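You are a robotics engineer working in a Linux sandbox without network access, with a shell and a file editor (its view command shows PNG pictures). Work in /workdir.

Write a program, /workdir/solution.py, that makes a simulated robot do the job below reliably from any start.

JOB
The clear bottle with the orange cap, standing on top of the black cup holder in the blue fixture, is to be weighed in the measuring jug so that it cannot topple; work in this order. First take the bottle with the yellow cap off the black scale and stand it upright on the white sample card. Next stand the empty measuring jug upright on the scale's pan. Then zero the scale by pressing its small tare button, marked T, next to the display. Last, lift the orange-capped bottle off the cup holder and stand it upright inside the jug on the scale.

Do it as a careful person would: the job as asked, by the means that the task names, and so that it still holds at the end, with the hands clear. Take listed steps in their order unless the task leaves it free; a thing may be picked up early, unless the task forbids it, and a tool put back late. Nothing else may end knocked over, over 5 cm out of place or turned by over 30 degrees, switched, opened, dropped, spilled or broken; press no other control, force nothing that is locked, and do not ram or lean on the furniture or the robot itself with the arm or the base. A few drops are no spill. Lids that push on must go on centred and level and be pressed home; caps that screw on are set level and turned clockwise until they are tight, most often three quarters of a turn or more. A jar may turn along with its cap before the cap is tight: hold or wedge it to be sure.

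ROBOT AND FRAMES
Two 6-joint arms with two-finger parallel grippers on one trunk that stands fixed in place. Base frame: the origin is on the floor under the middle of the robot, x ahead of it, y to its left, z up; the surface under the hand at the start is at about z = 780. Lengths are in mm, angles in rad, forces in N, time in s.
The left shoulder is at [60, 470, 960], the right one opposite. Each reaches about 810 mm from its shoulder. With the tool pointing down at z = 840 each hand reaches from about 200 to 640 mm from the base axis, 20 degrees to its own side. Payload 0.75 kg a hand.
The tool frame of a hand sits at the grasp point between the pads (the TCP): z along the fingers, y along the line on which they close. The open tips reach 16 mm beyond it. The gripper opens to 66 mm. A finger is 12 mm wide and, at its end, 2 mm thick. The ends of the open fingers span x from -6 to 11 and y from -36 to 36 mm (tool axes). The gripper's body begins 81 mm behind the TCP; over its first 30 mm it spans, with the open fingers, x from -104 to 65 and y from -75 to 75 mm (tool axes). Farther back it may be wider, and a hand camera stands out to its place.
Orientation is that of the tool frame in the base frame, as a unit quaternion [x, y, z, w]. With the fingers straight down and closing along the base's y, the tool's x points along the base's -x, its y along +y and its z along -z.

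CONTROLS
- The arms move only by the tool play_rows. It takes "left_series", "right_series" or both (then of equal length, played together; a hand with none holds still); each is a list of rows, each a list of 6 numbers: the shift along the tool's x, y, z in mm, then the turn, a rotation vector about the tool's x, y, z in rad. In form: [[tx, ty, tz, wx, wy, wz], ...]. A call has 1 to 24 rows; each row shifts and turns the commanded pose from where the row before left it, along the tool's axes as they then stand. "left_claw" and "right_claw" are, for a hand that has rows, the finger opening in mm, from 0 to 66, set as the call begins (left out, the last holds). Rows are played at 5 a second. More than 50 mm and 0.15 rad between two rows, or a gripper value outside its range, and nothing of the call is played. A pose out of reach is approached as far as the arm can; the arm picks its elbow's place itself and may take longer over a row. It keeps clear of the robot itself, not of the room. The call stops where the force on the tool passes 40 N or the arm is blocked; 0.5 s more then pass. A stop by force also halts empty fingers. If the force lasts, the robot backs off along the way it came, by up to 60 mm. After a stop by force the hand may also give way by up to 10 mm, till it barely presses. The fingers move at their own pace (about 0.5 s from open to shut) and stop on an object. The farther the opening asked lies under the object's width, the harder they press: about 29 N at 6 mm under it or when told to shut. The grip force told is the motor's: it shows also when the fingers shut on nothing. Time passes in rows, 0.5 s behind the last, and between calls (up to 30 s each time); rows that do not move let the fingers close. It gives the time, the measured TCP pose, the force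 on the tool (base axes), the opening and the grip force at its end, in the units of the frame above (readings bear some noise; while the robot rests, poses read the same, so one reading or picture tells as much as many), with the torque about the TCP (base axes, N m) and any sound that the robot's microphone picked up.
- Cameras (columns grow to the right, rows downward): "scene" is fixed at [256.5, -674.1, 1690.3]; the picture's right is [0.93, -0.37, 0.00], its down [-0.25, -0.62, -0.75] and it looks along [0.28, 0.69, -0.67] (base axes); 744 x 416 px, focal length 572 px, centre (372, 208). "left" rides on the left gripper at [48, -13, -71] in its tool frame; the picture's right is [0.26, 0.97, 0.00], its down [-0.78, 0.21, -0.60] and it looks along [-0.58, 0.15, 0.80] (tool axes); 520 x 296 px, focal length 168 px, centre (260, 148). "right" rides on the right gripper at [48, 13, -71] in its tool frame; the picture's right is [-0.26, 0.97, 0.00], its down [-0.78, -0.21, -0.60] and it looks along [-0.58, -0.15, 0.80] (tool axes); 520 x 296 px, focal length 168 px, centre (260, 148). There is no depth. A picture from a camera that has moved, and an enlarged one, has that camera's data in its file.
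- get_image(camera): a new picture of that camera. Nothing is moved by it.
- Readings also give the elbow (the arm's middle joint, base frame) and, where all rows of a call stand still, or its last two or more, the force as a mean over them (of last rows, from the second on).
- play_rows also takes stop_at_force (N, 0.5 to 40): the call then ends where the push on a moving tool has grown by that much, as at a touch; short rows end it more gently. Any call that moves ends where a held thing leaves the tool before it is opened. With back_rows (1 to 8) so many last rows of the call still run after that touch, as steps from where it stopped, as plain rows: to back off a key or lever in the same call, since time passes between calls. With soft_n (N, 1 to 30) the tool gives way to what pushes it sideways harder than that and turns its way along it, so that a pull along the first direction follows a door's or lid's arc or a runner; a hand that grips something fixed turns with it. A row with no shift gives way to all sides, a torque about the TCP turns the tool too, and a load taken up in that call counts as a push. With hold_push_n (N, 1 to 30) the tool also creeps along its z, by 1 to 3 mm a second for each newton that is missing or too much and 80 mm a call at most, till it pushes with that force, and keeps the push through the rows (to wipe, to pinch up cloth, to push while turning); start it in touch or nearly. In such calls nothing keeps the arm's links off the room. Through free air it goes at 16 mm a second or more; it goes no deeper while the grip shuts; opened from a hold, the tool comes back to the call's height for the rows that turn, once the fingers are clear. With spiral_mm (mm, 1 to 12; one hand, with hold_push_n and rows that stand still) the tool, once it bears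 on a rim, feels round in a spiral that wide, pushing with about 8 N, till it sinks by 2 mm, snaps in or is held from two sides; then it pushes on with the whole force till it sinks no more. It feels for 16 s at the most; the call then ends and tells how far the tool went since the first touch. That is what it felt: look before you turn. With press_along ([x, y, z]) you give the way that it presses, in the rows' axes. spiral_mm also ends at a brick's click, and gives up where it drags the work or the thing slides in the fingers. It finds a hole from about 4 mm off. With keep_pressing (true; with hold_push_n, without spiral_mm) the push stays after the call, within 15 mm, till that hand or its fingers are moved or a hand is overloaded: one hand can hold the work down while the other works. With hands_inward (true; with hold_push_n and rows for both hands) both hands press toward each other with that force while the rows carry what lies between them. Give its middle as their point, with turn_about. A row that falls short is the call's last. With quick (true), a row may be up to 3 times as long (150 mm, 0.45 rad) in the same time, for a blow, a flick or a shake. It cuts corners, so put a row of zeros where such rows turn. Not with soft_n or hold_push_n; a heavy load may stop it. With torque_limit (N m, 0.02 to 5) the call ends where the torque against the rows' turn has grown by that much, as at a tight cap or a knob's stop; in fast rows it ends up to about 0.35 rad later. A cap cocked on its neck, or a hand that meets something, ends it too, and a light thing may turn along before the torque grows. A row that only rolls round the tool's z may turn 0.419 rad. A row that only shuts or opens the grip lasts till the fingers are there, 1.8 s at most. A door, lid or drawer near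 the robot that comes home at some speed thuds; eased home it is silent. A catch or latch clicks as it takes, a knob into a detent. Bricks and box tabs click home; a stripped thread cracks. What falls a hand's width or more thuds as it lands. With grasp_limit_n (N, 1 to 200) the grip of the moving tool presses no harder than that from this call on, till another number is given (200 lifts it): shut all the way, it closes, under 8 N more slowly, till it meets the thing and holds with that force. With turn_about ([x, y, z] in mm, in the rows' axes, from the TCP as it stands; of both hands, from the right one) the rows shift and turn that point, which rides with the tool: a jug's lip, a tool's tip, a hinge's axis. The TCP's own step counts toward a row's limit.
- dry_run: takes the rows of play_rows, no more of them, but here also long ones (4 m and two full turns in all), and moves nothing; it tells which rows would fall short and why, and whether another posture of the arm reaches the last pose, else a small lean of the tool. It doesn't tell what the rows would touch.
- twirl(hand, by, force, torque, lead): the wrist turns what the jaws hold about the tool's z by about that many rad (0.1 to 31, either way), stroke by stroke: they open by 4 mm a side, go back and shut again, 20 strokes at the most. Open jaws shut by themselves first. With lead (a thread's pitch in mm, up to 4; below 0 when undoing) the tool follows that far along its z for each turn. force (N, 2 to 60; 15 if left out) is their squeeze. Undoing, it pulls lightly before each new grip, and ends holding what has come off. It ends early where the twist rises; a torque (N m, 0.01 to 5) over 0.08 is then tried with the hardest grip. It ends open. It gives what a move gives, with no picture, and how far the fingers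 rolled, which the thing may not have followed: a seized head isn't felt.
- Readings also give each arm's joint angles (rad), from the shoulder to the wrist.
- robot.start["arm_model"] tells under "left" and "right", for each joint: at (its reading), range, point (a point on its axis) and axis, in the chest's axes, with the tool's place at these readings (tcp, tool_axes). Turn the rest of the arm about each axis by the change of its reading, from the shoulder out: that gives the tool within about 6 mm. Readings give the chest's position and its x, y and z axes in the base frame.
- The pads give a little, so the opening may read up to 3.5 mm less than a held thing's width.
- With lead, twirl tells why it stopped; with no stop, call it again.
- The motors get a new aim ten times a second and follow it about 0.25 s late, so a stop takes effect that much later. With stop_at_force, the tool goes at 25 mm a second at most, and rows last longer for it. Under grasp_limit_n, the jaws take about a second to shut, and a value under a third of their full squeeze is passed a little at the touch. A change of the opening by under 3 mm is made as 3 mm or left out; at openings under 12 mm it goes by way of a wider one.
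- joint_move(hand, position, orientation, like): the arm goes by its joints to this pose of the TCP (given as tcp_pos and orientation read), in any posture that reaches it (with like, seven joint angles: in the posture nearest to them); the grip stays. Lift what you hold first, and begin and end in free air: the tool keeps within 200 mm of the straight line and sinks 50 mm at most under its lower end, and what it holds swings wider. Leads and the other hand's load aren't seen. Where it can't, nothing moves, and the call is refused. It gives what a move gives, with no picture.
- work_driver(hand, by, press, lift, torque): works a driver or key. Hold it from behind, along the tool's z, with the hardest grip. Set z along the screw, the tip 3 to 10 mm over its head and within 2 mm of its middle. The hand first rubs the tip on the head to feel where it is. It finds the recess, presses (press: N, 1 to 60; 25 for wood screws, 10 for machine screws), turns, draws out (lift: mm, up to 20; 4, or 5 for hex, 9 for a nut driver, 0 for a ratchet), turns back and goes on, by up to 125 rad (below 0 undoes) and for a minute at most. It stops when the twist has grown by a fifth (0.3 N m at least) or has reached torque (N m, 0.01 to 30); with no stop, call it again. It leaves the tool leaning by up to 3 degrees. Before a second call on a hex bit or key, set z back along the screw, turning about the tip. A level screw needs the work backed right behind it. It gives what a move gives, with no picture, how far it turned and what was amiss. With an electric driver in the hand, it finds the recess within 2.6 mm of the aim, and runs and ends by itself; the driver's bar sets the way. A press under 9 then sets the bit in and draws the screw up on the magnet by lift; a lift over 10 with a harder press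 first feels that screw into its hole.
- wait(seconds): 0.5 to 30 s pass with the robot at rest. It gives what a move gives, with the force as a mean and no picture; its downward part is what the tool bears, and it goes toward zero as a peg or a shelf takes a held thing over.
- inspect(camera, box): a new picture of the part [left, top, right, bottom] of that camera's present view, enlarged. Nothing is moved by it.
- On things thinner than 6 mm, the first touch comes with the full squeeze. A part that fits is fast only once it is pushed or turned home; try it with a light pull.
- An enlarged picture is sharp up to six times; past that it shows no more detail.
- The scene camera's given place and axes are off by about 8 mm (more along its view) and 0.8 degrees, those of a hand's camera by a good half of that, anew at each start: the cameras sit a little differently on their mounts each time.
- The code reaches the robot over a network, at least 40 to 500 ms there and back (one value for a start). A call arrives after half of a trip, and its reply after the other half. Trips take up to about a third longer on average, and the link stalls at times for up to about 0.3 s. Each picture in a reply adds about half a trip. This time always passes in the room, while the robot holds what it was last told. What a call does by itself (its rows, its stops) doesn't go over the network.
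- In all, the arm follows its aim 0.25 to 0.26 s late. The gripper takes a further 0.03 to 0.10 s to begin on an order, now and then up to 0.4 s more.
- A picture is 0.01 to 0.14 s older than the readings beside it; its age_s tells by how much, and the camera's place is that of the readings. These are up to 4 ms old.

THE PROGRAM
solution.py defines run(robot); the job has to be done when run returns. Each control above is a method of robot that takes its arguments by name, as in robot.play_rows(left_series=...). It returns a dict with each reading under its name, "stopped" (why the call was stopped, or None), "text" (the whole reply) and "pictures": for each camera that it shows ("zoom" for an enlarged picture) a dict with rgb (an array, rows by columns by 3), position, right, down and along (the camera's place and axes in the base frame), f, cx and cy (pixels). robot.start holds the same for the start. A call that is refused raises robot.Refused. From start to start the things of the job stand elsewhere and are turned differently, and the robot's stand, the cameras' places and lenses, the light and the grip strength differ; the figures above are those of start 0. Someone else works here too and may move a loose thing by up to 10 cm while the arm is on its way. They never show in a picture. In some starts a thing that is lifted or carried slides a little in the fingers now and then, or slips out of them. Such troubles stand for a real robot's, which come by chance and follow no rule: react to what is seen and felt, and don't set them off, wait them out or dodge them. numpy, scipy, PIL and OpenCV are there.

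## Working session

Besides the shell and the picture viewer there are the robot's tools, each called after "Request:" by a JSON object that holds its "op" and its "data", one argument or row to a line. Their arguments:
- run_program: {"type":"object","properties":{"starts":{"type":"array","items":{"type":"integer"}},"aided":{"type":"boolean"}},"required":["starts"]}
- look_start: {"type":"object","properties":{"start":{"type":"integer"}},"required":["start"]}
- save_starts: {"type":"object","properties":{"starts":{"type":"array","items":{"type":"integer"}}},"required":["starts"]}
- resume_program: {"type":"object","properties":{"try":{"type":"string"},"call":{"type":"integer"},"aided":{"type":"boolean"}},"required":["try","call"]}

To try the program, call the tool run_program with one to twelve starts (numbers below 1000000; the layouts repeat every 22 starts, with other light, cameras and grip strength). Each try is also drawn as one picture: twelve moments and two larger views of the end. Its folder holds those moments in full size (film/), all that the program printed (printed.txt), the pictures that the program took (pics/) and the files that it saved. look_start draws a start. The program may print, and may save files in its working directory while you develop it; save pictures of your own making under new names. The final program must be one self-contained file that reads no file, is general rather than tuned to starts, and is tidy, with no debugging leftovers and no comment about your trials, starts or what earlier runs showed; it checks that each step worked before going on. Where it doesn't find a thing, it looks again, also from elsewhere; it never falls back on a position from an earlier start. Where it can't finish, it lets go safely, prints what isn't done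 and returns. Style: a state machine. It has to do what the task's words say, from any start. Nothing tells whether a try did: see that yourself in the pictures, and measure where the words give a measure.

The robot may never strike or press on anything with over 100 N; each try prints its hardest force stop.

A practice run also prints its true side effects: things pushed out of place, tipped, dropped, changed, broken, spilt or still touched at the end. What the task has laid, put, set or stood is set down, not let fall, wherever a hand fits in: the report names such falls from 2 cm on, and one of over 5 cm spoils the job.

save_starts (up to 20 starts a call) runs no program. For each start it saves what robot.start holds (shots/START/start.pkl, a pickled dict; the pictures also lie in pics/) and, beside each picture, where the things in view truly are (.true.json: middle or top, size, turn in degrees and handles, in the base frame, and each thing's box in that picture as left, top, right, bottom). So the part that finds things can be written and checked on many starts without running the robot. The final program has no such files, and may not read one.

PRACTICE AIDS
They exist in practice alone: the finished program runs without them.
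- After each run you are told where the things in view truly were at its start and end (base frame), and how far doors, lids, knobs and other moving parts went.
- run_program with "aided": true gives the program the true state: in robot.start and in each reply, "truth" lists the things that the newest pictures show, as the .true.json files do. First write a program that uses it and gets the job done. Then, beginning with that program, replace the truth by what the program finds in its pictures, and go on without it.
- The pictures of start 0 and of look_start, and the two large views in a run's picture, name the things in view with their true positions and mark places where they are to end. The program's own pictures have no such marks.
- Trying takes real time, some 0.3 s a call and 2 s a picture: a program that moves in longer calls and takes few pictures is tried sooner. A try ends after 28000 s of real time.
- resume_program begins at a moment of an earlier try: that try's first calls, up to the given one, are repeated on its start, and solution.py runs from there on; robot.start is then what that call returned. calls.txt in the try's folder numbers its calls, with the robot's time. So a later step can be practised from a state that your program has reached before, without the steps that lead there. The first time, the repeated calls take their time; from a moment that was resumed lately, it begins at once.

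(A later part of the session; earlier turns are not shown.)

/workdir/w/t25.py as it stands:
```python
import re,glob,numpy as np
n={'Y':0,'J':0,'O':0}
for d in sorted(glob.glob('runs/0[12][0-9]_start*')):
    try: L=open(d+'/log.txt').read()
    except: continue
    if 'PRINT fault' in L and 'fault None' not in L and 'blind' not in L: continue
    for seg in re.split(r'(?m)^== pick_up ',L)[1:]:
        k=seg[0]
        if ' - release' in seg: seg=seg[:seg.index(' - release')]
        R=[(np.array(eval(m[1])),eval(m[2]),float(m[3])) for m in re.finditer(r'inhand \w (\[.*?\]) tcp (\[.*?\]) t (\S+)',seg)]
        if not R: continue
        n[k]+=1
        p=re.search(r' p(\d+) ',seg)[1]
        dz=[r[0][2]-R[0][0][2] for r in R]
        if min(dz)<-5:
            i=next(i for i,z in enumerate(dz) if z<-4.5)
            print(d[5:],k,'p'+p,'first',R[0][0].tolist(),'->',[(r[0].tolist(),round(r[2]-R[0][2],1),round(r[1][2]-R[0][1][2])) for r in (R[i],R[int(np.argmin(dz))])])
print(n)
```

```bash
cd /workdir && python3 w/rep.py 029 | cut -c1-330; python3 w/t25.py | grep "^029" | cut -c1-200; for d in runs/029_start*; do awk -v d=$d '/^== put_down O/{f=1} f&&/truth J/{print d,$0}' $d/log.txt 2>/dev/null | head -2; echo $d $(grep "inhand O" $d/log.txt | sed 's/tcp.*//; s/ *inhand O//' | tr -d '\n') '|' $(grep "inhand Y" $d/log.txt | sed 's/tcp.*//; s/ *inhand Y//' | head -3| tr -d '\n'); done | cut -c1-220
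```

```text
029_start126 Y1 J3 O3 apY@40 pk li ca pd apJ@78 pk li SLID J [0, 0, -7, 1, 0] ca pd aim@113 tare@130 <click> apO@149 pk li ca pd review@214 "ok" t313 n218 cpu46 Fmax25
029_start137 Y2 J3 O5 apY@38 pk li ca SLID Y [-1, 2, -5, 0, 0] pd apJ@91 pk li ca pd aim@135 tare@149 <click> apO@171 pk li ca pd review@229 "ok" t362 n233 cpu44 Fmax23
029_start143 Y4 J6 O5 apY@40 pk li ca pd apJ@80 pk li ca pd aim@118 tare@136 <click> apO@157 pk li ca pd review@230 "ok" t328 n235 cpu47 Fmax25
029_start169 Y1 J4 O5 apY@39 pk li ca pd apJ@90 pk MOVED J in pick_up [-16, -52, 0, -1, 0] apJ@100 apJ@106 pk li ca TILT J 5 in carry SLID J [9, -2, -4, 4, -1] pd aim@145 tare@161 <click> apO@182 pk li ca pd SLID O [-4, -9, -2, 1, 0] review@243 "ok" t401 n247 cpu51 Fmax30
029_start181 Y6 J0 O2 apY@41 pk li ca pd apJ@98 pk li ca pd aim@145 tare@161 <click> apO@180 pk li ca pd review@241 "ok" t347 n246 cpu54 Fmax23
029_start185 Y5 J5 O1 apY@42 pk li ca pd apJ@94 pk li ca pd aim@129 tare@147 <click> apO@168 pk li ca pd review@240 "ok" t420 n244 cpu43 Fmax26
029_start194 Y2 J2 O3 apY@37 pk li ca pd apJ@92 pk li ca TILT J 5 in carry SLID J [2, 8, 4, 2, 0] pd aim@128 tare@142 <click> apO@162 pk li ca pd review@231 "ok" t317 n235 cpu39 Fmax24
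029_start199 Y3 J5 O2 apY@39 pk li ca pd TILT Y 5 in put_down apY@95 pk li ca pd apJ@143 pk TILT J 5 in pick_up li ca pd aim@180 tare@195 <click> apO@214 pk li ca pd review@274 "ok" t435 n278 cpu42 Fmax26
029_start126 J p0 first [-17, 45, -59, 0, 2] -> [([-17, 45, -66, 1, 2], 2.3, 36), ([-14, 43, -67, 1, 2], 9.3, 53)]
029_start137 Y p78 first [1, 7, -83, 1, 40] -> [([0, 9, -88, 1, 40], 13.3, 164), ([2, 7, -91, 1, 40], 24.7, 96)]
runs/029_start126 [2, 2, -82, 0, 40] [-1, 0, -81, 1, 40] [2, 1, -82, 1, 40] [4, 4, -81, 0, 40] | [-3, -3, -88, 0, 40] [-3, 0, -90, 1, 40]
runs/029_start137 [9, 2, -84, 1, 39] [8, 3, -87, 1, 39] [8, 2, -85, 1, 39] [11, 2, -85, 2, 39] [7, 2, -84, 1, 39] [7, -4, -85, 1, 39] [8, -1, -85, 1, 39] | [1, 7, -83, 1, 40] [0, 9, -88, 1, 40] [3, 10, -90, 1, 40]
runs/029_start143 [4, -6, -81, 0, 40] [5, -4, -79, 0, 40] [5, -1, -80, 1, 40] | [4, 2, -87, 1, 39] [6, 0, -90, 2, 39]
runs/029_start169 [6, -7, -82, 0, 39] [5, -4, -82, 1, 39] [3, 0, -84, 0, 39] [2, -16, -84, 1, 39] [3, -13, -82, 0, 39] [4, -9, -84, 0, 39] | [6, 2, -88, 0, 40] [2, 0, -89, 1, 40] [5, 0, -89, 1, 40]
runs/029_start181 [8, 3, -82, 0, 39] [7, -3, -82, 1, 39] | [1, 6, -85, 0, 40] [1, 9, -83, 1, 40] [0, 10, -86, 1, 40]
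runs/029_start185 [-2, -2, -82, 0, 38] [-1, 1, -84, 0, 38] [-2, 0, -81, 0, 38] | [0, -3, -87, 1, 39] [0, -7, -87, 2, 39] [1, -5, -87, 1, 39]
runs/029_start194 [7, 0, -82, 0, 39] [9, -4, -82, 2, 39] | [6, 3, -83, 0, 40] [3, 4, -84, 2, 40] [7, 4, -84, 1, 40]
runs/029_start199 [3, -8, -82, 0, 39] [3, -5, -81, 1, 39] | [6, 3, -85, 1, 40] [9, 1, -87, 3, 39] [11, -3, -88, 5, 39]
```

```bash
cd /workdir && awk '/^== approach Y/{f=1} /^== lift Y/{exit} f' runs/029_start137/log.txt | grep -v "^    at" | cut -c1-200; echo; awk '/^== put_down Y/{f=1} /^== pick_up Y/{if(f)exit} f' runs/029_start199/log.txt | cut -c1-200
```

```text
== approach Y t=56 call=38 cpu=22 
   jump r [278.0, -571.0, 1120.0] p0 t0 miss [-0.  -0.9  2.1]
   jump l [255.0, 87.0, 1120.0] p78 t0 miss [-0.4  0.5 -0.2]
   glide l [369.0, -139.0, 1024.0] p78 t0 miss [ 3.7  1.  -2.1] w 66.0 c 42 q3 1.4 F 20
  look left c 44 seen SCJYO Yh+1.18/1.0 Oh-0.11/1.0
    new lY[0.1, -0.3, 0.0] rms [10.33, 2.7, 0.4]
    err [1.7 1.8 0.8] [ 0.9 -0.5  0.  -5.4 -0.2  1.4  0.   0.1  0. ] mount [-6.4  0.9  4.4] 2.2
== pick_up Y t=72 call=44 cpu=23 
   glide l [393.0, -186.0, 1012.0] p78 t0 miss [-1.7 -0.5 -2.6] w 66.0 c 50 q3 1.07 F 20
  look None c 51 seen  Ys-1.09/0.0
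    new  rms [10.33, 2.7, 0.4]
  confirms Y True hand
   glide l [393.0, -186.0, 990.0] p78 t0 miss [-0.8 -1.   1.4] w 66.0 c 54 q3 1.09 F 7
   glide l [393.0, -186.0, 978.0] p78 t0 miss [ 0.5  0.8 -0.2] w 66.0 c 55 q3 1.11 F 7
      inhand Y [1, 7, -83, 1, 40] tcp [392.0, -186.0, 977.0] t 85.8 c 56 gf 32.8
   claw 0.0 39.6 miss [-0.7  0.1 -0.9]

== put_down Y t=104 call=73 cpu=23 
      truth Y [704.0, 153.0, 927.0, -58.0, 2.0, 830.0] 
      truth Y [707.0, 153.0, 911.0, -59.0, 5.0, 812.0] 
      inhand Y [11, -3, -88, 5, 39] tcp [698.0, 160.0, 999.0] t 108.2 c 75 gf 26.2
      truth Y [707.0, 151.0, 904.0, -59.0, 6.0, 804.0] 
   glide l [697.0, 158.0, 992.0] p70 t0 miss [-0.  -0.   0.6] w 38.9 c 76 q3 1.2 F 6
      truth Y [707.0, 152.0, 900.0, -58.0, 6.0, 799.0] 
      truth Y [707.0, 153.0, 889.0, -58.0, 6.0, 789.0] 
      inhand Y [11, 2, -88, 6, 39] tcp [696.0, 157.0, 977.0] t 111.4 c 78 gf 26.0
   glide l [697.0, 158.0, 978.0] p70 t0 miss [-0.9 -1.4 -0.8] w 38.9 c 78 q3 1.23 F 7
 - release t=111 call=78
      truth Y [708.0, 152.0, 886.0, -58.0, 6.0, 785.0] 
      truth Y [706.0, 153.0, 881.0, -58.0, 5.0, 781.0] 
   touch l [697.0, 158.0, 963.0] p70 t0 miss [-1.  -2.9  5.7] w 38.9 c 83 F 8
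      truth Y [708.0, 152.0, 881.0, -58.0, 6.0, 781.0] 
   relax [696.0, 155.0, 968.0] p70 t0 miss [0.2 0.2 0.3]
    put Y [697.7 154.2 965.5  32.1]
      truth Y [719.0, 144.0, 878.0, -55.0, 0.0, 782.0] 
   claw 40.9 41.0 miss [ 0.5 -0.1  3. ]
   claw 45.9 45.9 miss [ 0.8 -0.   3.5]
   claw 66.0 65.9 miss [0.8 0.1 3.5]
   glide l [696.0, 155.0, 1002.0] p70 t0 miss [-1.6 -2.1 -0.9] w 65.9 c 89 q3 1.19 F 8
   glide l [650.0, 178.0, 1021.0] p70 t0 miss [-0.4 -2.2  4.2] w 65.9 c 92 q3 1.47 F 24
    put Y [716.3 148.7 965.5  32.1]
  look left c 95 seen SCJYO Ys+2.00/1.0 Yz+1.33/1.0 Yh+1.28/1.0
    new sY[-0.0, 0.1, 0.2] lY[-0.1, 0.1, 0.3] rms [0.17, 0.14, 0.36]
    at S[292, -78, 798, 0] C[699, 157, 782, 234] J[388, 179, 925, 336] Y[716, 148, 966, 0] O[748, -332, 1200, 0]
    err [ 1.9  2.6 -0.2] [ 0.5 -0.1  0.  -1.3  1.5  0.2  0.   0.   0. ] mount [-4.8  1.1 10.5] 2.57
== approach Y t=129 call=95 cpu=24 
   glide l [445.0, 279.0, 1120.0] p70 t0 miss [-3.   1.   8.9] w 65.9 c 99 q3 2.17 F 20
   jump l [446.0, 281.0, 1120.0] p78 t0 miss [-1.6  0.4  2.8]
   glide l [666.0, 173.0, 1008.0] p78 t0 miss [0.8 2.2 1.4] w 65.9 c 102 q3 1.47 F 17
  look left c 105 seen SCYO Js+0.87/1.0 Jz-0.71/1.0 Js-0.55/1.0 Yh+1.22/1.0 Oh-0.00/0.0
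    new lY[0.5, 0.0, 0.8] rms [0.22, 0.15, 0.37]
    at S[291, -78, 798, 0] C[698, 157, 782, 234] J[388, 179, 925, 336] Y[716, 149, 966, 0] O[747, -331, 1200, 0]
    err [ 2.4  2.4 -0.6] [ 0.5 -0.1 -0.  -1.4  1.6  0.1  0.   0.   0. ] mount [-4.8  1.1 10.5] 2.57
```

```bash
cd /workdir && awk '/^== put_down O/{f=1} /^== review/{exit} f' runs/029_start169/log.txt | grep -v "^    at\|truth O" | cut -c1-160
```

```text
== put_down O t=355 call=214 cpu=48 
      inhand O [3, 0, -84, 0, 39] tcp [393.0, -97.0, 1219.0] t 357.1 c 215 gf 32.9
      inhand O [2, -16, -84, 1, 39] tcp [392.0, -96.0, 1175.0] t 358.2 c 216 gf 32.6
   glide r [393.0, -97.0, 1154.0] p84 t0 miss [-1.6  1.8 -2.4] w 39.4 c 217 q3 2.03 F 7
      inhand O [3, -13, -82, 0, 39] tcp [391.0, -97.0, 1152.0] t 360.3 c 218 gf 32.5
   glide r [393.0, -97.0, 1154.0] p84 t0 miss [-2.2  0.5 -2.1] w 39.4 c 218 q3 2.04 F 14
      inhand O [4, -9, -84, 0, 39] tcp [395.0, -99.0, 1156.0] t 361.4 c 219 gf 33.4
   glide r [393.0, -97.0, 1154.0] p84 t0 miss [ 1.4 -2.   1.3] w 39.4 c 219 q3 2.03 F 8
   glide r [393.0, -97.0, 1137.0] p84 t0 miss [ 2.1 -2.3  2.4] w 39.4 c 220 q3 2.08 F 6
   glide r [393.0, -97.0, 1120.0] p84 t0 miss [1.5 0.4 1.6] w 39.4 c 221 q3 2.1 F 7
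   glide r [393.0, -97.0, 1103.0] p84 t0 miss [-2.4  1.5 -0.9] w 39.4 c 222 q3 2.15 F 7
   glide r [393.0, -97.0, 1086.0] p84 t0 miss [-0.1 -0.1  0.7] w 39.4 c 223 q3 2.18 F 8
   glide r [393.0, -97.0, 1068.0] p84 t0 miss [ 1.  -1.3 -0.5] w 39.4 c 224 q3 2.21 F 7
   glide r [393.0, -97.0, 1051.0] p84 t0 miss [ 0.6  0.  -2.1] w 39.4 c 225 q3 2.23 F 7
   glide r [393.0, -97.0, 1009.0] p84 t0 miss [-1.2  1.   1.1] w 39.4 c 226 q3 2.28 F 8
   glide r [393.0, -97.0, 995.0] p84 t0 miss [-0.4  1.2 -1.2] w 39.4 c 227 q3 2.28 F 7
 - release t=373 call=227
   touch r [393.0, -97.0, 974.0] p84 t0 miss [ 1.5 -0.1  6.3] w 39.4 c 234 F 11
   relax [395.0, -98.0, 980.0] p84 t0 miss [-0.  -0.  -0.4]
    put O [396.5 -95.5 985.5  30.8]
   claw 41.4 41.4 miss [ 0.   0.5 -0.6]
   claw 46.4 46.4 miss [ 0.   0.5 -0.6]
   claw 66.0 66.0 miss [0.3 0.8 0.7]
   glide r [395.0, -98.0, 1014.0] p84 t0 miss [ 2.1 -0.5 -0.2] w 66.0 c 239 q3 2.26 F 11
   glide r [358.0, -138.0, 1020.0] p84 t0 miss [1.5 0.2 0.6] w 66.0 c 240 q3 2.45 F 15
  look right c 243 seen SJYO Cs-2.15/1.0 Os+1.93/1.0 Oz+1.37/1.0 Jh-0.49/0.0 Yh-0.49/1.0 Oh+0.88/1.0
    new sO[-0.2, 0.0, 0.2] rO[0.3, -0.1, 1.0] rms [0.25, 0.25, 0.3]
    err [ 4.2 -1.5  0.6] [-1.1  0.2 -0.2  4.5  2.2 -0.2 -0.   0.1 -0. ] mount [ 5.2 -1.4  4.8] 2.49
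```

```bash
cd /workdir && ls && wc -l src/*.py
```

```text
pics
runs
shots
solution.py
src
start0
w
   82 src/00_head.py
  186 src/10_vision.py
  161 src/15_things.py
   54 src/20_kinematics.py
  129 src/30_world.py
  209 src/40_arm.py
  199 src/50_eyes.py
  300 src/60_plan.py
  392 src/70_job.py
 1712 total
```

```bash
cd /workdir && grep -A1 "  look" runs/029_start137/log.txt | head -40 | cut -c1-260
```

```text
  look None c 8 seen SCJYO Ss+2.10/1.0 Sz+1.97/1.0 Cs+2.90/1.0 Cz+2.62/1.0 Js+1.72/1.0 Jz+1.29/1.0 Ys+2.13/1.0 Yz+1.54/1.0 Os+1.88/1.0 Oz+1.21/1.0
    new sS[-0.0, 0.0, -0.2] sC[0.0, 0.0, -0.4] sJ[0.0, 0.0, -0.3] sY[-0.0, -0.0, 0.0] sO[-0.0, -0.0, 0.1] rms [0.0, 0.01, 0.21]
--
  look left c 14 seen SCJYO Sh+1.35/1.0 Ch+1.63/1.0 Jh-0.58/0.9 Yh+1.31/1.0 Oh+1.06/1.0
    new lS[0.3, 0.4, 0.1] lC[0.4, -0.1, 1.1] lY[-0.3, -0.4, -0.3] lO[-0.2, 0.1, -0.1] rms [0.2, 0.21, 0.43]
--
  look left c 18 seen SCJYO Sh+1.40/1.0 Ch+1.58/1.0 Jh+0.72/0.9 Yh+1.19/1.0 Oh-0.85/0.0
    new lS[-0.3, -0.1, -0.3] lC[-0.3, -0.2, 0.0] lJ[-55.0, -14.8, -0.5] lY[-0.1, 0.0, -0.5] rms [14.65, 3.96, 0.41]
--
  look left c 22 seen SCJYO Sh+1.61/1.0 Ch+1.72/1.0 Jh-0.60/1.0 Yh+1.27/1.0
    new lS[0.5, -0.5, -0.2] lC[0.3, 0.1, 0.1] lY[0.1, -0.6, -0.5] rms [13.38, 3.55, 0.4]
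--
  look right c 30 seen SCJYO Sh+1.86/1.0 Ch+1.84/1.0 Jh+1.23/1.0 Yh+1.61/1.0 Oh-0.00/0.0
    new rS[0.0, 0.1, 0.1] rC[-0.2, -0.1, 0.7] rJ[-0.0, -0.0, -0.6] rY[0.2, 0.0, 0.0] rms [12.06, 3.19, 0.42]
--
  look right c 34 seen SCJYO Ch+1.74/1.0 Jh+1.18/0.9 Yh+1.58/1.0
    new rC[0.1, 0.0, 0.0] rJ[0.1, -0.1, -0.8] rY[0.1, -0.0, -0.1] rms [11.3, 2.99, 0.42]
--
  look right c 38 seen SCJYO Sh+1.88/1.0 Ch+1.94/1.0 Jh+1.39/1.0 Yh+1.62/1.0
    new rS[0.1, -0.0, 0.0] rC[0.1, 0.1, 0.3] rJ[-0.2, 0.3, -0.6] rY[0.1, 0.1, 0.0] rms [10.48, 2.77, 0.4]
--
  look left c 44 seen SCJYO Yh+1.18/1.0 Oh-0.11/1.0
    new lY[0.1, -0.3, 0.0] rms [10.33, 2.7, 0.4]
--
  look None c 51 seen  Ys-1.09/0.0
    new  rms [10.33, 2.7, 0.4]
--
  look None c 68 seen CO Ss-0.99/1.0 Js-0.81/1.0
    new  rms [10.33, 2.7, 0.4]
--
  look left c 91 seen SJYO Cs-2.02/1.0 Ys+1.88/1.0 Yz+1.35/1.0 Yh+1.20/1.0 Oh-0.00/0.0
    new sY[0.1, -0.0, -0.0] lY[-0.4, 1.6, -0.2] rms [10.0, 2.68, 0.38]
--
  look right c 100 seen SJYO Cs-1.98/1.0 Ch-1.26/1.0 Jh+0.88/0.7 Yh+0.73/0.8
    new rJ[-0.1, 0.4, -0.6] rY[-0.0, -0.2, 0.0] rms [9.74, 2.6, 0.38]
--
  look None c 103 seen J 
    new  rms [9.74, 2.6, 0.38]
--
  look None c 115 seen SYO Cs-1.97/1.0
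```

```bash
cd /workdir && cat src/00_head.py src/30_world.py src/50_eyes.py
```

```text
"""Weigh the orange-capped bottle in the measuring jug.

A state machine clears the scale, stands the jug on it, tares it and stands the bottle in the jug.
Things are found by fitting their outlines to pictures. All sightings together are also used
to work out how far the cameras and the arms truly lie from their readings.
Lengths are in mm and angles in rad, in the base frame unless said otherwise.
"""
import copy
import itertools
from collections import Counter, namedtuple
from enum import Enum, auto

import cv2
import numpy as np
from scipy.ndimage import maximum_filter
from scipy.optimize import approx_fprime
from scipy.spatial.transform import Rotation

# The things. A bottle is placed by the middle of its cap, the jug by the middle of its rim
# (its yaw points to the handle), the scale by its display (its yaw points to the pan).
TABLE_Z = 780.0
CARD_Z = TABLE_Z + 2.0
PAN_Z = TABLE_Z + 18.0
HOLDER_Z = TABLE_Z + 236.0
BOTTLE_RADIUS = 36.5
CAP_RADIUS, CAP_HEIGHT, CAP_ABOVE_FOOT = 20.6, 21.0, 183.5
JUG_HEIGHT, JUG_RIM_RADIUS, JUG_FOOT_RADIUS, JUG_FLOOR = 145.2, 58.7, 50.2, 4.0
CARD_SIZE = (127.4, 76.4)
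SCALE_SIZE, SCALE_MIDDLE, DISPLAY_SIZE = (218.5, 167.3), 86.5, (24.5, 60.5)
PAN_ON_SCALE = np.array([104.0, 0.0, 0.0])
BUTTON_ON_SCALE = np.array([0.0, -54.7, 2.5])
WORK_AREA = ((170.0, 860.0), (-620.0, 620.0))
CLEAR_AREA = ((270.0, 620.0), (-350.0, 340.0))

UP = np.array([0.0, 0.0, 1.0])
deg = np.radians


class Setback(Exception):
    """A step did not work; the state machine decides what to do about it."""


def turn_x(angle):
    c, s = np.cos(angle), np.sin(angle)
    return np.array([[1, 0, 0], [0, c, -s], [0, s, c]])


def turn_y(angle):
    c, s = np.cos(angle), np.sin(angle)
    return np.array([[c, 0, s], [0, 1, 0], [-s, 0, c]])


def turn_z(angle):
    c, s = np.cos(angle), np.sin(angle)
    return np.array([[c, -s, 0], [s, c, 0], [0, 0, 1]])


def turn_by(vector):
    return Rotation.from_rotvec(vector).as_matrix()


def wrap(angle):
    return (angle + np.pi) % (2 * np.pi) - np.pi


def level(angle):
    return np.array([np.cos(angle), np.sin(angle), 0.0])


def bearing(vector):
    return np.arctan2(vector[1], vector[0])


def apart(a, b):
    """The distance between two points as seen from above."""
    return float(np.hypot(a[0] - b[0], a[1] - b[1]))


def unit(vector):
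    return vector / np.linalg.norm(vector)




# ------------------------------------------------------------------- what is known of the room

# A camera as the readings give it: "scene" in the base frame, that of a hand in its tool frame.
Camera = namedtuple("Camera", "name joints place axes")
Sighting = namedtuple("Sighting", "camera spot local weights")

# What may be off, and by how much as a rule: the scene camera's axes and place,
# and for each arm its place, its joint angles and the axes of its camera.
ARM_DOUBT = [5.0] * 3 + [0.012] * 3 + [0.04] * 3 + [0.005] * 3
DOUBT = np.array([0.009] * 3 + [6.0, 6.0, 10.0] + ARM_DOUBT + ARM_DOUBT)
ERRORS_OF = {"scene": slice(0, 6), "left": slice(6, 18), "right": slice(18, 30)}


class World:
    """Where the things are, and how far the cameras and arms lie from their readings.

    Each stay of a thing in one place is a spot. Spots and errors are fitted to all sightings.
    """

    def __init__(self):
        self.errors = np.zeros(len(DOUBT))
        self.spots, self.heights, self.sightings = np.zeros((0, 3)), [], []
        self.spot_of, self.yaw_of = {}, {}

    def __contains__(self, kind):
        return kind in self.spot_of

    def __getitem__(self, kind):
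        if kind not in self:
            raise Setback(f"{kind.name} has not been found")
        return np.append(self.spots[self.spot_of[kind]], self.yaw_of[kind])

    def put(self, kind, pose):
        """Begin a new stay of a thing, of which only the height is taken as sure."""
        self.spot_of[kind], self.yaw_of[kind] = len(self.spots), pose[3]
        self.spots = np.vstack([self.spots, pose[:3]])
        self.heights.append(pose[2])

    def forget(self, kind):
        self.spot_of.pop(kind, None)

    def seen_by(self, name, kind=None):
        """How often a camera has seen anything, or a thing in its present place."""
        return sum(kind is None or sighting.spot == self.spot_of[kind]
                   for sighting in self.sightings if sighting.camera.name == name)

    def pan(self):
        return in_frame(PAN_ON_SCALE, self[SCALE])

    def ground(self, point):
        """The height of what lies under a point."""
        for kind, size, middle, z in ((SCALE, SCALE_SIZE, SCALE_MIDDLE, PAN_Z),
                                      (CARD, CARD_SIZE, 0, CARD_Z)):
            if kind in self:
                local = (point[:3] - self[kind][:3]) @ turn_z(self[kind][3]) - (middle, 0, 0)
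                if (np.abs(local[:2]) < np.divide(size, 2)).all():
                    return z
        return TABLE_Z

    def posture(self, side, joints, errors=None):
        """Where an arm truly is when its joints read so."""
        own = (self.errors if errors is None else errors)[ERRORS_OF[side]]
        *points, axes = forward(side, joints + own[3:9])
        return Posture(*(point + own[:3] for point in points), axes)

    def heading(self, side, stance):
        return bearing(stance.tcp - self.errors[ERRORS_OF[side]][:3] - SHOULDER[side]) + stance.turn

    def axes(self, side, stance):
        return turn_z(self.heading(side, stance)) @ leaning(stance.pitch, stance.bank)

    def joints(self, side, stance):
        """What an arm's joints read when it truly has this stance, or None if it can't."""
        own = self.errors[ERRORS_OF[side]]
        joints = inverse(side, stance.tcp - own[:3], self.axes(side, stance))
        straight_and_rolled = abs(joints[4]) < 0.35 and abs(joints[3]) > 1e-3
        if straight_and_rolled or (joints != np.clip(joints, *JOINT_RANGE)).any():
            return None
        return joints - own[3:9]

    def locate(self, camera, errors=None):
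        """The true place and axes of a camera."""
        own = (self.errors if errors is None else errors)[ERRORS_OF[camera.name]]
        if camera.name == "scene":
            return camera.place + camera.axes @ own[3:], camera.axes @ turn_by(own[:3])
        posture = self.posture(camera.name, camera.joints, errors)
        axes = posture.axes @ turn_by(own[9:])
        return posture.tcp + axes @ camera.place, axes @ camera.axes

    def sight(self, kind, camera, view, pose):
        """Note that a view shows a thing at this pose."""
        local = view.local(pose[:3])
        distance, pixel = np.linalg.norm(local), 1 / view.pixels_per_mm(pose[:3])
        sideways = np.hypot(0.7, 0.5 * pixel + (0 if camera.name == "scene" else 0.003 * distance))
        lengthways = 1 + distance * (0.012 + 0.7 * pixel / kind.fine.size)
        along = local / distance
        across = unit(np.cross(along, (0, 1, 0)))
        weights = np.array([across / sideways, np.cross(along, across) / sideways,
                            along / lengthways])
        self.sightings.append(Sighting(camera, self.spot_of[kind], local, weights))

    def misfits(self, state):
        """How far the sightings, the errors and the heights lie from what is to be expected."""
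        errors, spots = state[:len(DOUBT)] * DOUBT, state[len(DOUBT):].reshape(-1, 3)
        rows, last = [], None
        for camera, spot, local, weights in self.sightings:
            if camera is not last:
                last, (place, axes) = camera, self.locate(camera, errors)
            rows.append(weights @ ((spots[spot] - place) @ axes - local))
        return np.concatenate([*rows, state[:len(DOUBT)], (spots[:, 2] - self.heights) / 0.7,
                               (spots - self.spots)[:, :2].ravel() / 200])

    def solve(self):
        """Gauss-Newton steps that trust a sighting the less, the worse it agrees with the rest."""
        for kind in self.spot_of.keys() & {YELLOW, JUG}:
            self.heights[self.spot_of[kind]] = self.ground(self[kind]) + kind.height
        state = np.concatenate([self.errors / DOUBT, self.spots.ravel()])
        count = 3 * len(self.sightings)
        for _ in range(2):
            misfits, slopes = self.misfits(state), approx_fprime(state, self.misfits, 1e-4)
            trust = np.ones(len(misfits))
            for _ in range(8):
                step = np.linalg.solve(slopes.T * trust @ slopes, -slopes.T @ (trust * misfits))
                left = (misfits + slopes @ step)[:count].reshape(-1, 3)
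                trust[:count] = np.repeat(1 / (1 + (left ** 2).sum(1) / 9), 3)
            state = state + step
        self.errors, self.spots = state[:len(DOUBT)] * DOUBT, state[len(DOUBT):].reshape(-1, 3)


# -------------------------------------------------------------------------------- perception

class Eyes:
    """Takes pictures and keeps the world up to date with what they show."""

    def __init__(self, robot, world):
        self.robot, self.world = robot, world
        self.mount_shift, self.mount_score = {}, Counter()
        self.yaw_detail, self.cameras, self.views = Counter(), {}, {}
        self.seen = set()

    def take(self, arm=None, box=None):
        """A new view, or an enlarged part of it, from an arm's camera or the scene camera."""
        name = arm.side if arm else "scene"
        if box is None:
            picture = self.robot.get_image(camera=name)["pictures"][name]
        else:
            picture = self.robot.inspect(camera=name, box=box)["pictures"]["zoom"]
        place = np.array(picture["position"], float)
        axes = np.array([picture["right"], picture["down"], picture["along"]], float).T
        view = View(picture, place, axes)
        if arm:
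            tool = forward(name, arm.joints)
            view.place, view.axes = (place - tool.tcp) @ tool.axes, tool.axes.T @ axes
            if box is None:
                self.find_fingers(arm, view)
            view.place = view.place - self.mount_shift.get(name, 0)
            for side in (-1, 1):
                view.hide((FINGER_CORNERS - (0, (OPEN - arm.width) / 2, 0)) * (1, side, 1))
        camera = Camera(name, arm.joints if arm else None, view.place, view.axes)
        view.place, view.axes = self.world.locate(camera)
        if box is None:
            self.cameras[name], self.views[name] = camera, view
        return camera, view

    def find_fingers(self, arm, view):
        """Tell from the open fingers how a hand's camera sits on its mount."""
        if self.mount_score[arm.side] < 2.0 and arm.width > OPEN - 1:
            shift, score = finger_offset(view)
            if score > max(1.2, self.mount_score[arm.side]):
                self.mount_shift[arm.side], self.mount_score[arm.side] = shift, score

    def enlarge(self, arm, view, points):
        """An enlarged view of the part of a view where these points show."""
        pixels = view.project(np.reshape(points, (-1, 3)))
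        middle, half = pixels.mean(0), np.maximum(0.6 * np.ptp(pixels, axis=0) + 6, 30)
        middle = np.clip(middle, 0, view.size)
        corners = np.clip([middle - half, middle + half], 0, view.size)
        return self.take(arm, [int(edge) for edge in corners.ravel()])

    def worth(self, side, stance):
        """How much a hand's camera would show of the things from a stance, and from how near."""
        view = copy.copy(self.views[side])
        joints = self.world.joints(side, stance)
        view.place, view.axes = self.world.locate(self.cameras[side]._replace(joints=joints))
        poses = {kind: self.world[kind] for kind in KINDS if kind in self.world}
        return sum(max(kind.shown(view, pose) - 0.6, 0) / (400 + apart(stance.tcp, pose))
                   for kind, pose in poses.items())

    def heights(self, kind):
        """The heights at which a thing is to be looked for."""
        if kind in self.world:
            return [self.world[kind][2]]
        grounds = {YELLOW: [PAN_Z], ORANGE: [HOLDER_Z, PAN_Z]}.get(kind, [TABLE_Z])
        return [ground + kind.height for ground in grounds]

    def grounded(self, kind, view, pose):
        """The point on the same line of sight at which the thing stands on something, or None."""
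        sight = pose[:3] - view.place
        for ground in sorted((HOLDER_Z, PAN_Z + JUG_FLOOR, PAN_Z, CARD_Z, TABLE_Z),
                             key=lambda z: abs(z + kind.height - pose[2])):
            rise = ground + kind.height - pose[2]
            point = pose[:3] + (rise * UP if abs(sight[2]) < 0.25 * np.linalg.norm(sight)
                                else sight * rise / sight[2])
            if (ground in self.grounds(kind, point)
                    and np.linalg.norm(point - pose[:3]) < 15 + 0.2 * np.linalg.norm(sight)):
                return point
        return None

    def grounds(self, kind, point):
        """What a thing could be standing on at a point."""
        if kind in (SCALE, CARD):
            return [TABLE_Z]
        grounds = [self.world.ground(point)]
        if kind is ORANGE:
            if JUG in self.world and apart(point, self.world[JUG]) < 35:
                grounds = [self.world.ground(self.world[JUG]) + JUG_FLOOR]
            grounds.append(HOLDER_Z)
        return grounds

    def search(self, kind, view, area):
        """The fits of a thing in those parts of an area that a view shows."""
        count = 8 if area is WORK_AREA else 3
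        return [fit for z in self.heights(kind) for fit in kind.fits(view, area, z, count)]

    @staticmethod
    def discrepancy(camera, view, pose, other):
        """How far two poses lie apart to a camera, which tells distances but poorly."""
        along, off = unit(pose[:3] - view.place), (other - pose)[:3]
        discount = 0.97 if camera.name == "scene" else 0.6
        return np.linalg.norm(off - discount * (off @ along) * along)

    def note(self, kind, camera, view, pose, slack):
        """Record a sighting. If it lies more than `slack` from the thing, that has been moved."""
        known = self.world[kind] if kind in self.world else None
        if known is None or self.discrepancy(camera, view, pose, known) > slack:
            point = self.grounded(kind, view, pose)
            if point is None:
                return
            self.world.put(kind, np.append(point, (pose if known is None else known)[3]))
            self.yaw_detail[kind] = 0
        detail = view.pixels_per_mm(pose[:3])
        if detail > 0.5 * self.yaw_detail[kind] and kind.is_clear(view, pose):
            self.world.yaw_of[kind], self.yaw_detail[kind] = pose[3], detail
        if camera.name != "scene" or not self.world.seen_by("scene", kind):
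            self.world.sight(kind, camera, view, pose)
        self.seen.add(kind)

    def watch(self, kind, view):
        """Check with the scene camera that a thing is where it was, or else search for it."""
        watched = kind in self.world and self.world.seen_by("scene", kind)
        if watched:
            pose, score = kind.fine.refine(view, self.world[kind], 1.5)
            if apart(pose, self.world[kind]) < 3.5 and kind.accepts(view, pose, score):
                self.seen.add(kind)
                return
        area = around(self.world[kind], 130) if kind in self.world else WORK_AREA
        hints = [(pose, 1.25 * score) for pose, score in self.search(kind, view, area)]
        for _ in range(2):
            hint = kind.best(view, hints)
            if hint is None:
                return
            camera, zoom = self.enlarge(None, view, kind.fine.placed([hint], view.place))
            pose = kind.best(zoom, kind.fits(zoom, around(hint, 10), hint[2], 2))
            if pose is not None:
                self.note(kind, camera, zoom, pose, 3.5 if watched else 8)
                return
            hints = [fit for fit in hints if apart(fit[0], hint) > 30]

    def spot(self, kind, camera, view):
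        """Look for a thing in the view of a hand's camera."""
        if kind in self.world:
            middles = [self.world[kind]]
        else:
            middles = grid(WORK_AREA, 120, 240)
        fits = []
        for middle in middles:
            area = around(middle, 130)
            if view.shows([(x, y, self.heights(kind)[0]) for x in np.linspace(*area[0], 5)
                           for y in np.linspace(*area[1], 5)]) > 0.1:
                fits += self.search(kind, view, area)
        if kind in self.world and kind.shown(view, self.world[kind]):
            fits.append(kind.fine.refine(view, self.world[kind], 4, loose=True))
        pose = kind.best(view, fits)
        if pose is None:
            return
        distance = np.linalg.norm(pose[:3] - view.place)
        if kind not in self.world or kind in self.seen or self.world.seen_by(camera.name) < 6:
            self.note(kind, camera, view, pose, np.inf)
        elif apart(pose, self.world[kind]) < 40 or distance < 400 and kind.is_clear(view, pose):
            self.note(kind, camera, view, pose, 7 + 0.02 * distance)

    def look(self, arm=None, kinds=KINDS):
        """Look for standing things with the scene camera and, if given, an arm's own."""
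        self.seen = set()
        view = self.take()[1]
        for kind in kinds:
            self.watch(kind, view)
        if arm:
            camera, view = self.take(arm)
            for kind in kinds:
                self.spot(kind, camera, view)
        if self.world.sightings:
            self.world.solve()
        return self.seen

    def confirms(self, arm, kind):
        """Whether the scene camera finds a thing, or else a hand's camera shows it, at least in
        part, where it is expected."""
        if kind in self.look(kinds=[kind]):
            return True
        view = self.take(arm)[1]
        pose, score = kind.fine.refine(view, self.world[kind], 1.5, loose=True)
        shown = view.shows(kind.fine.placed([pose], view.place))
        return np.linalg.norm((pose - self.world[kind])[:3]) < 6 and score > 0.6 * max(shown, 0.3)

    def reads_zero(self, arm):
        """Whether the scale's display shows zero to a hand's camera, or else to the scene's."""
        frame = in_frame(rectangle(*DISPLAY_SIZE), self.world[SCALE])
        for own in (arm, None):
            view = self.take(own)[1]
            if view.shows(frame) > 0.9:
                zoom = self.enlarge(own, view, in_frame(rectangle(90, 140), self.world[SCALE]))[1]
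                pose = DISPLAY.refine(zoom, self.world[SCALE], 3, loose=True)[0]
                if reads_zero(display_ink(zoom, pose)):
                    return True
        return False
```

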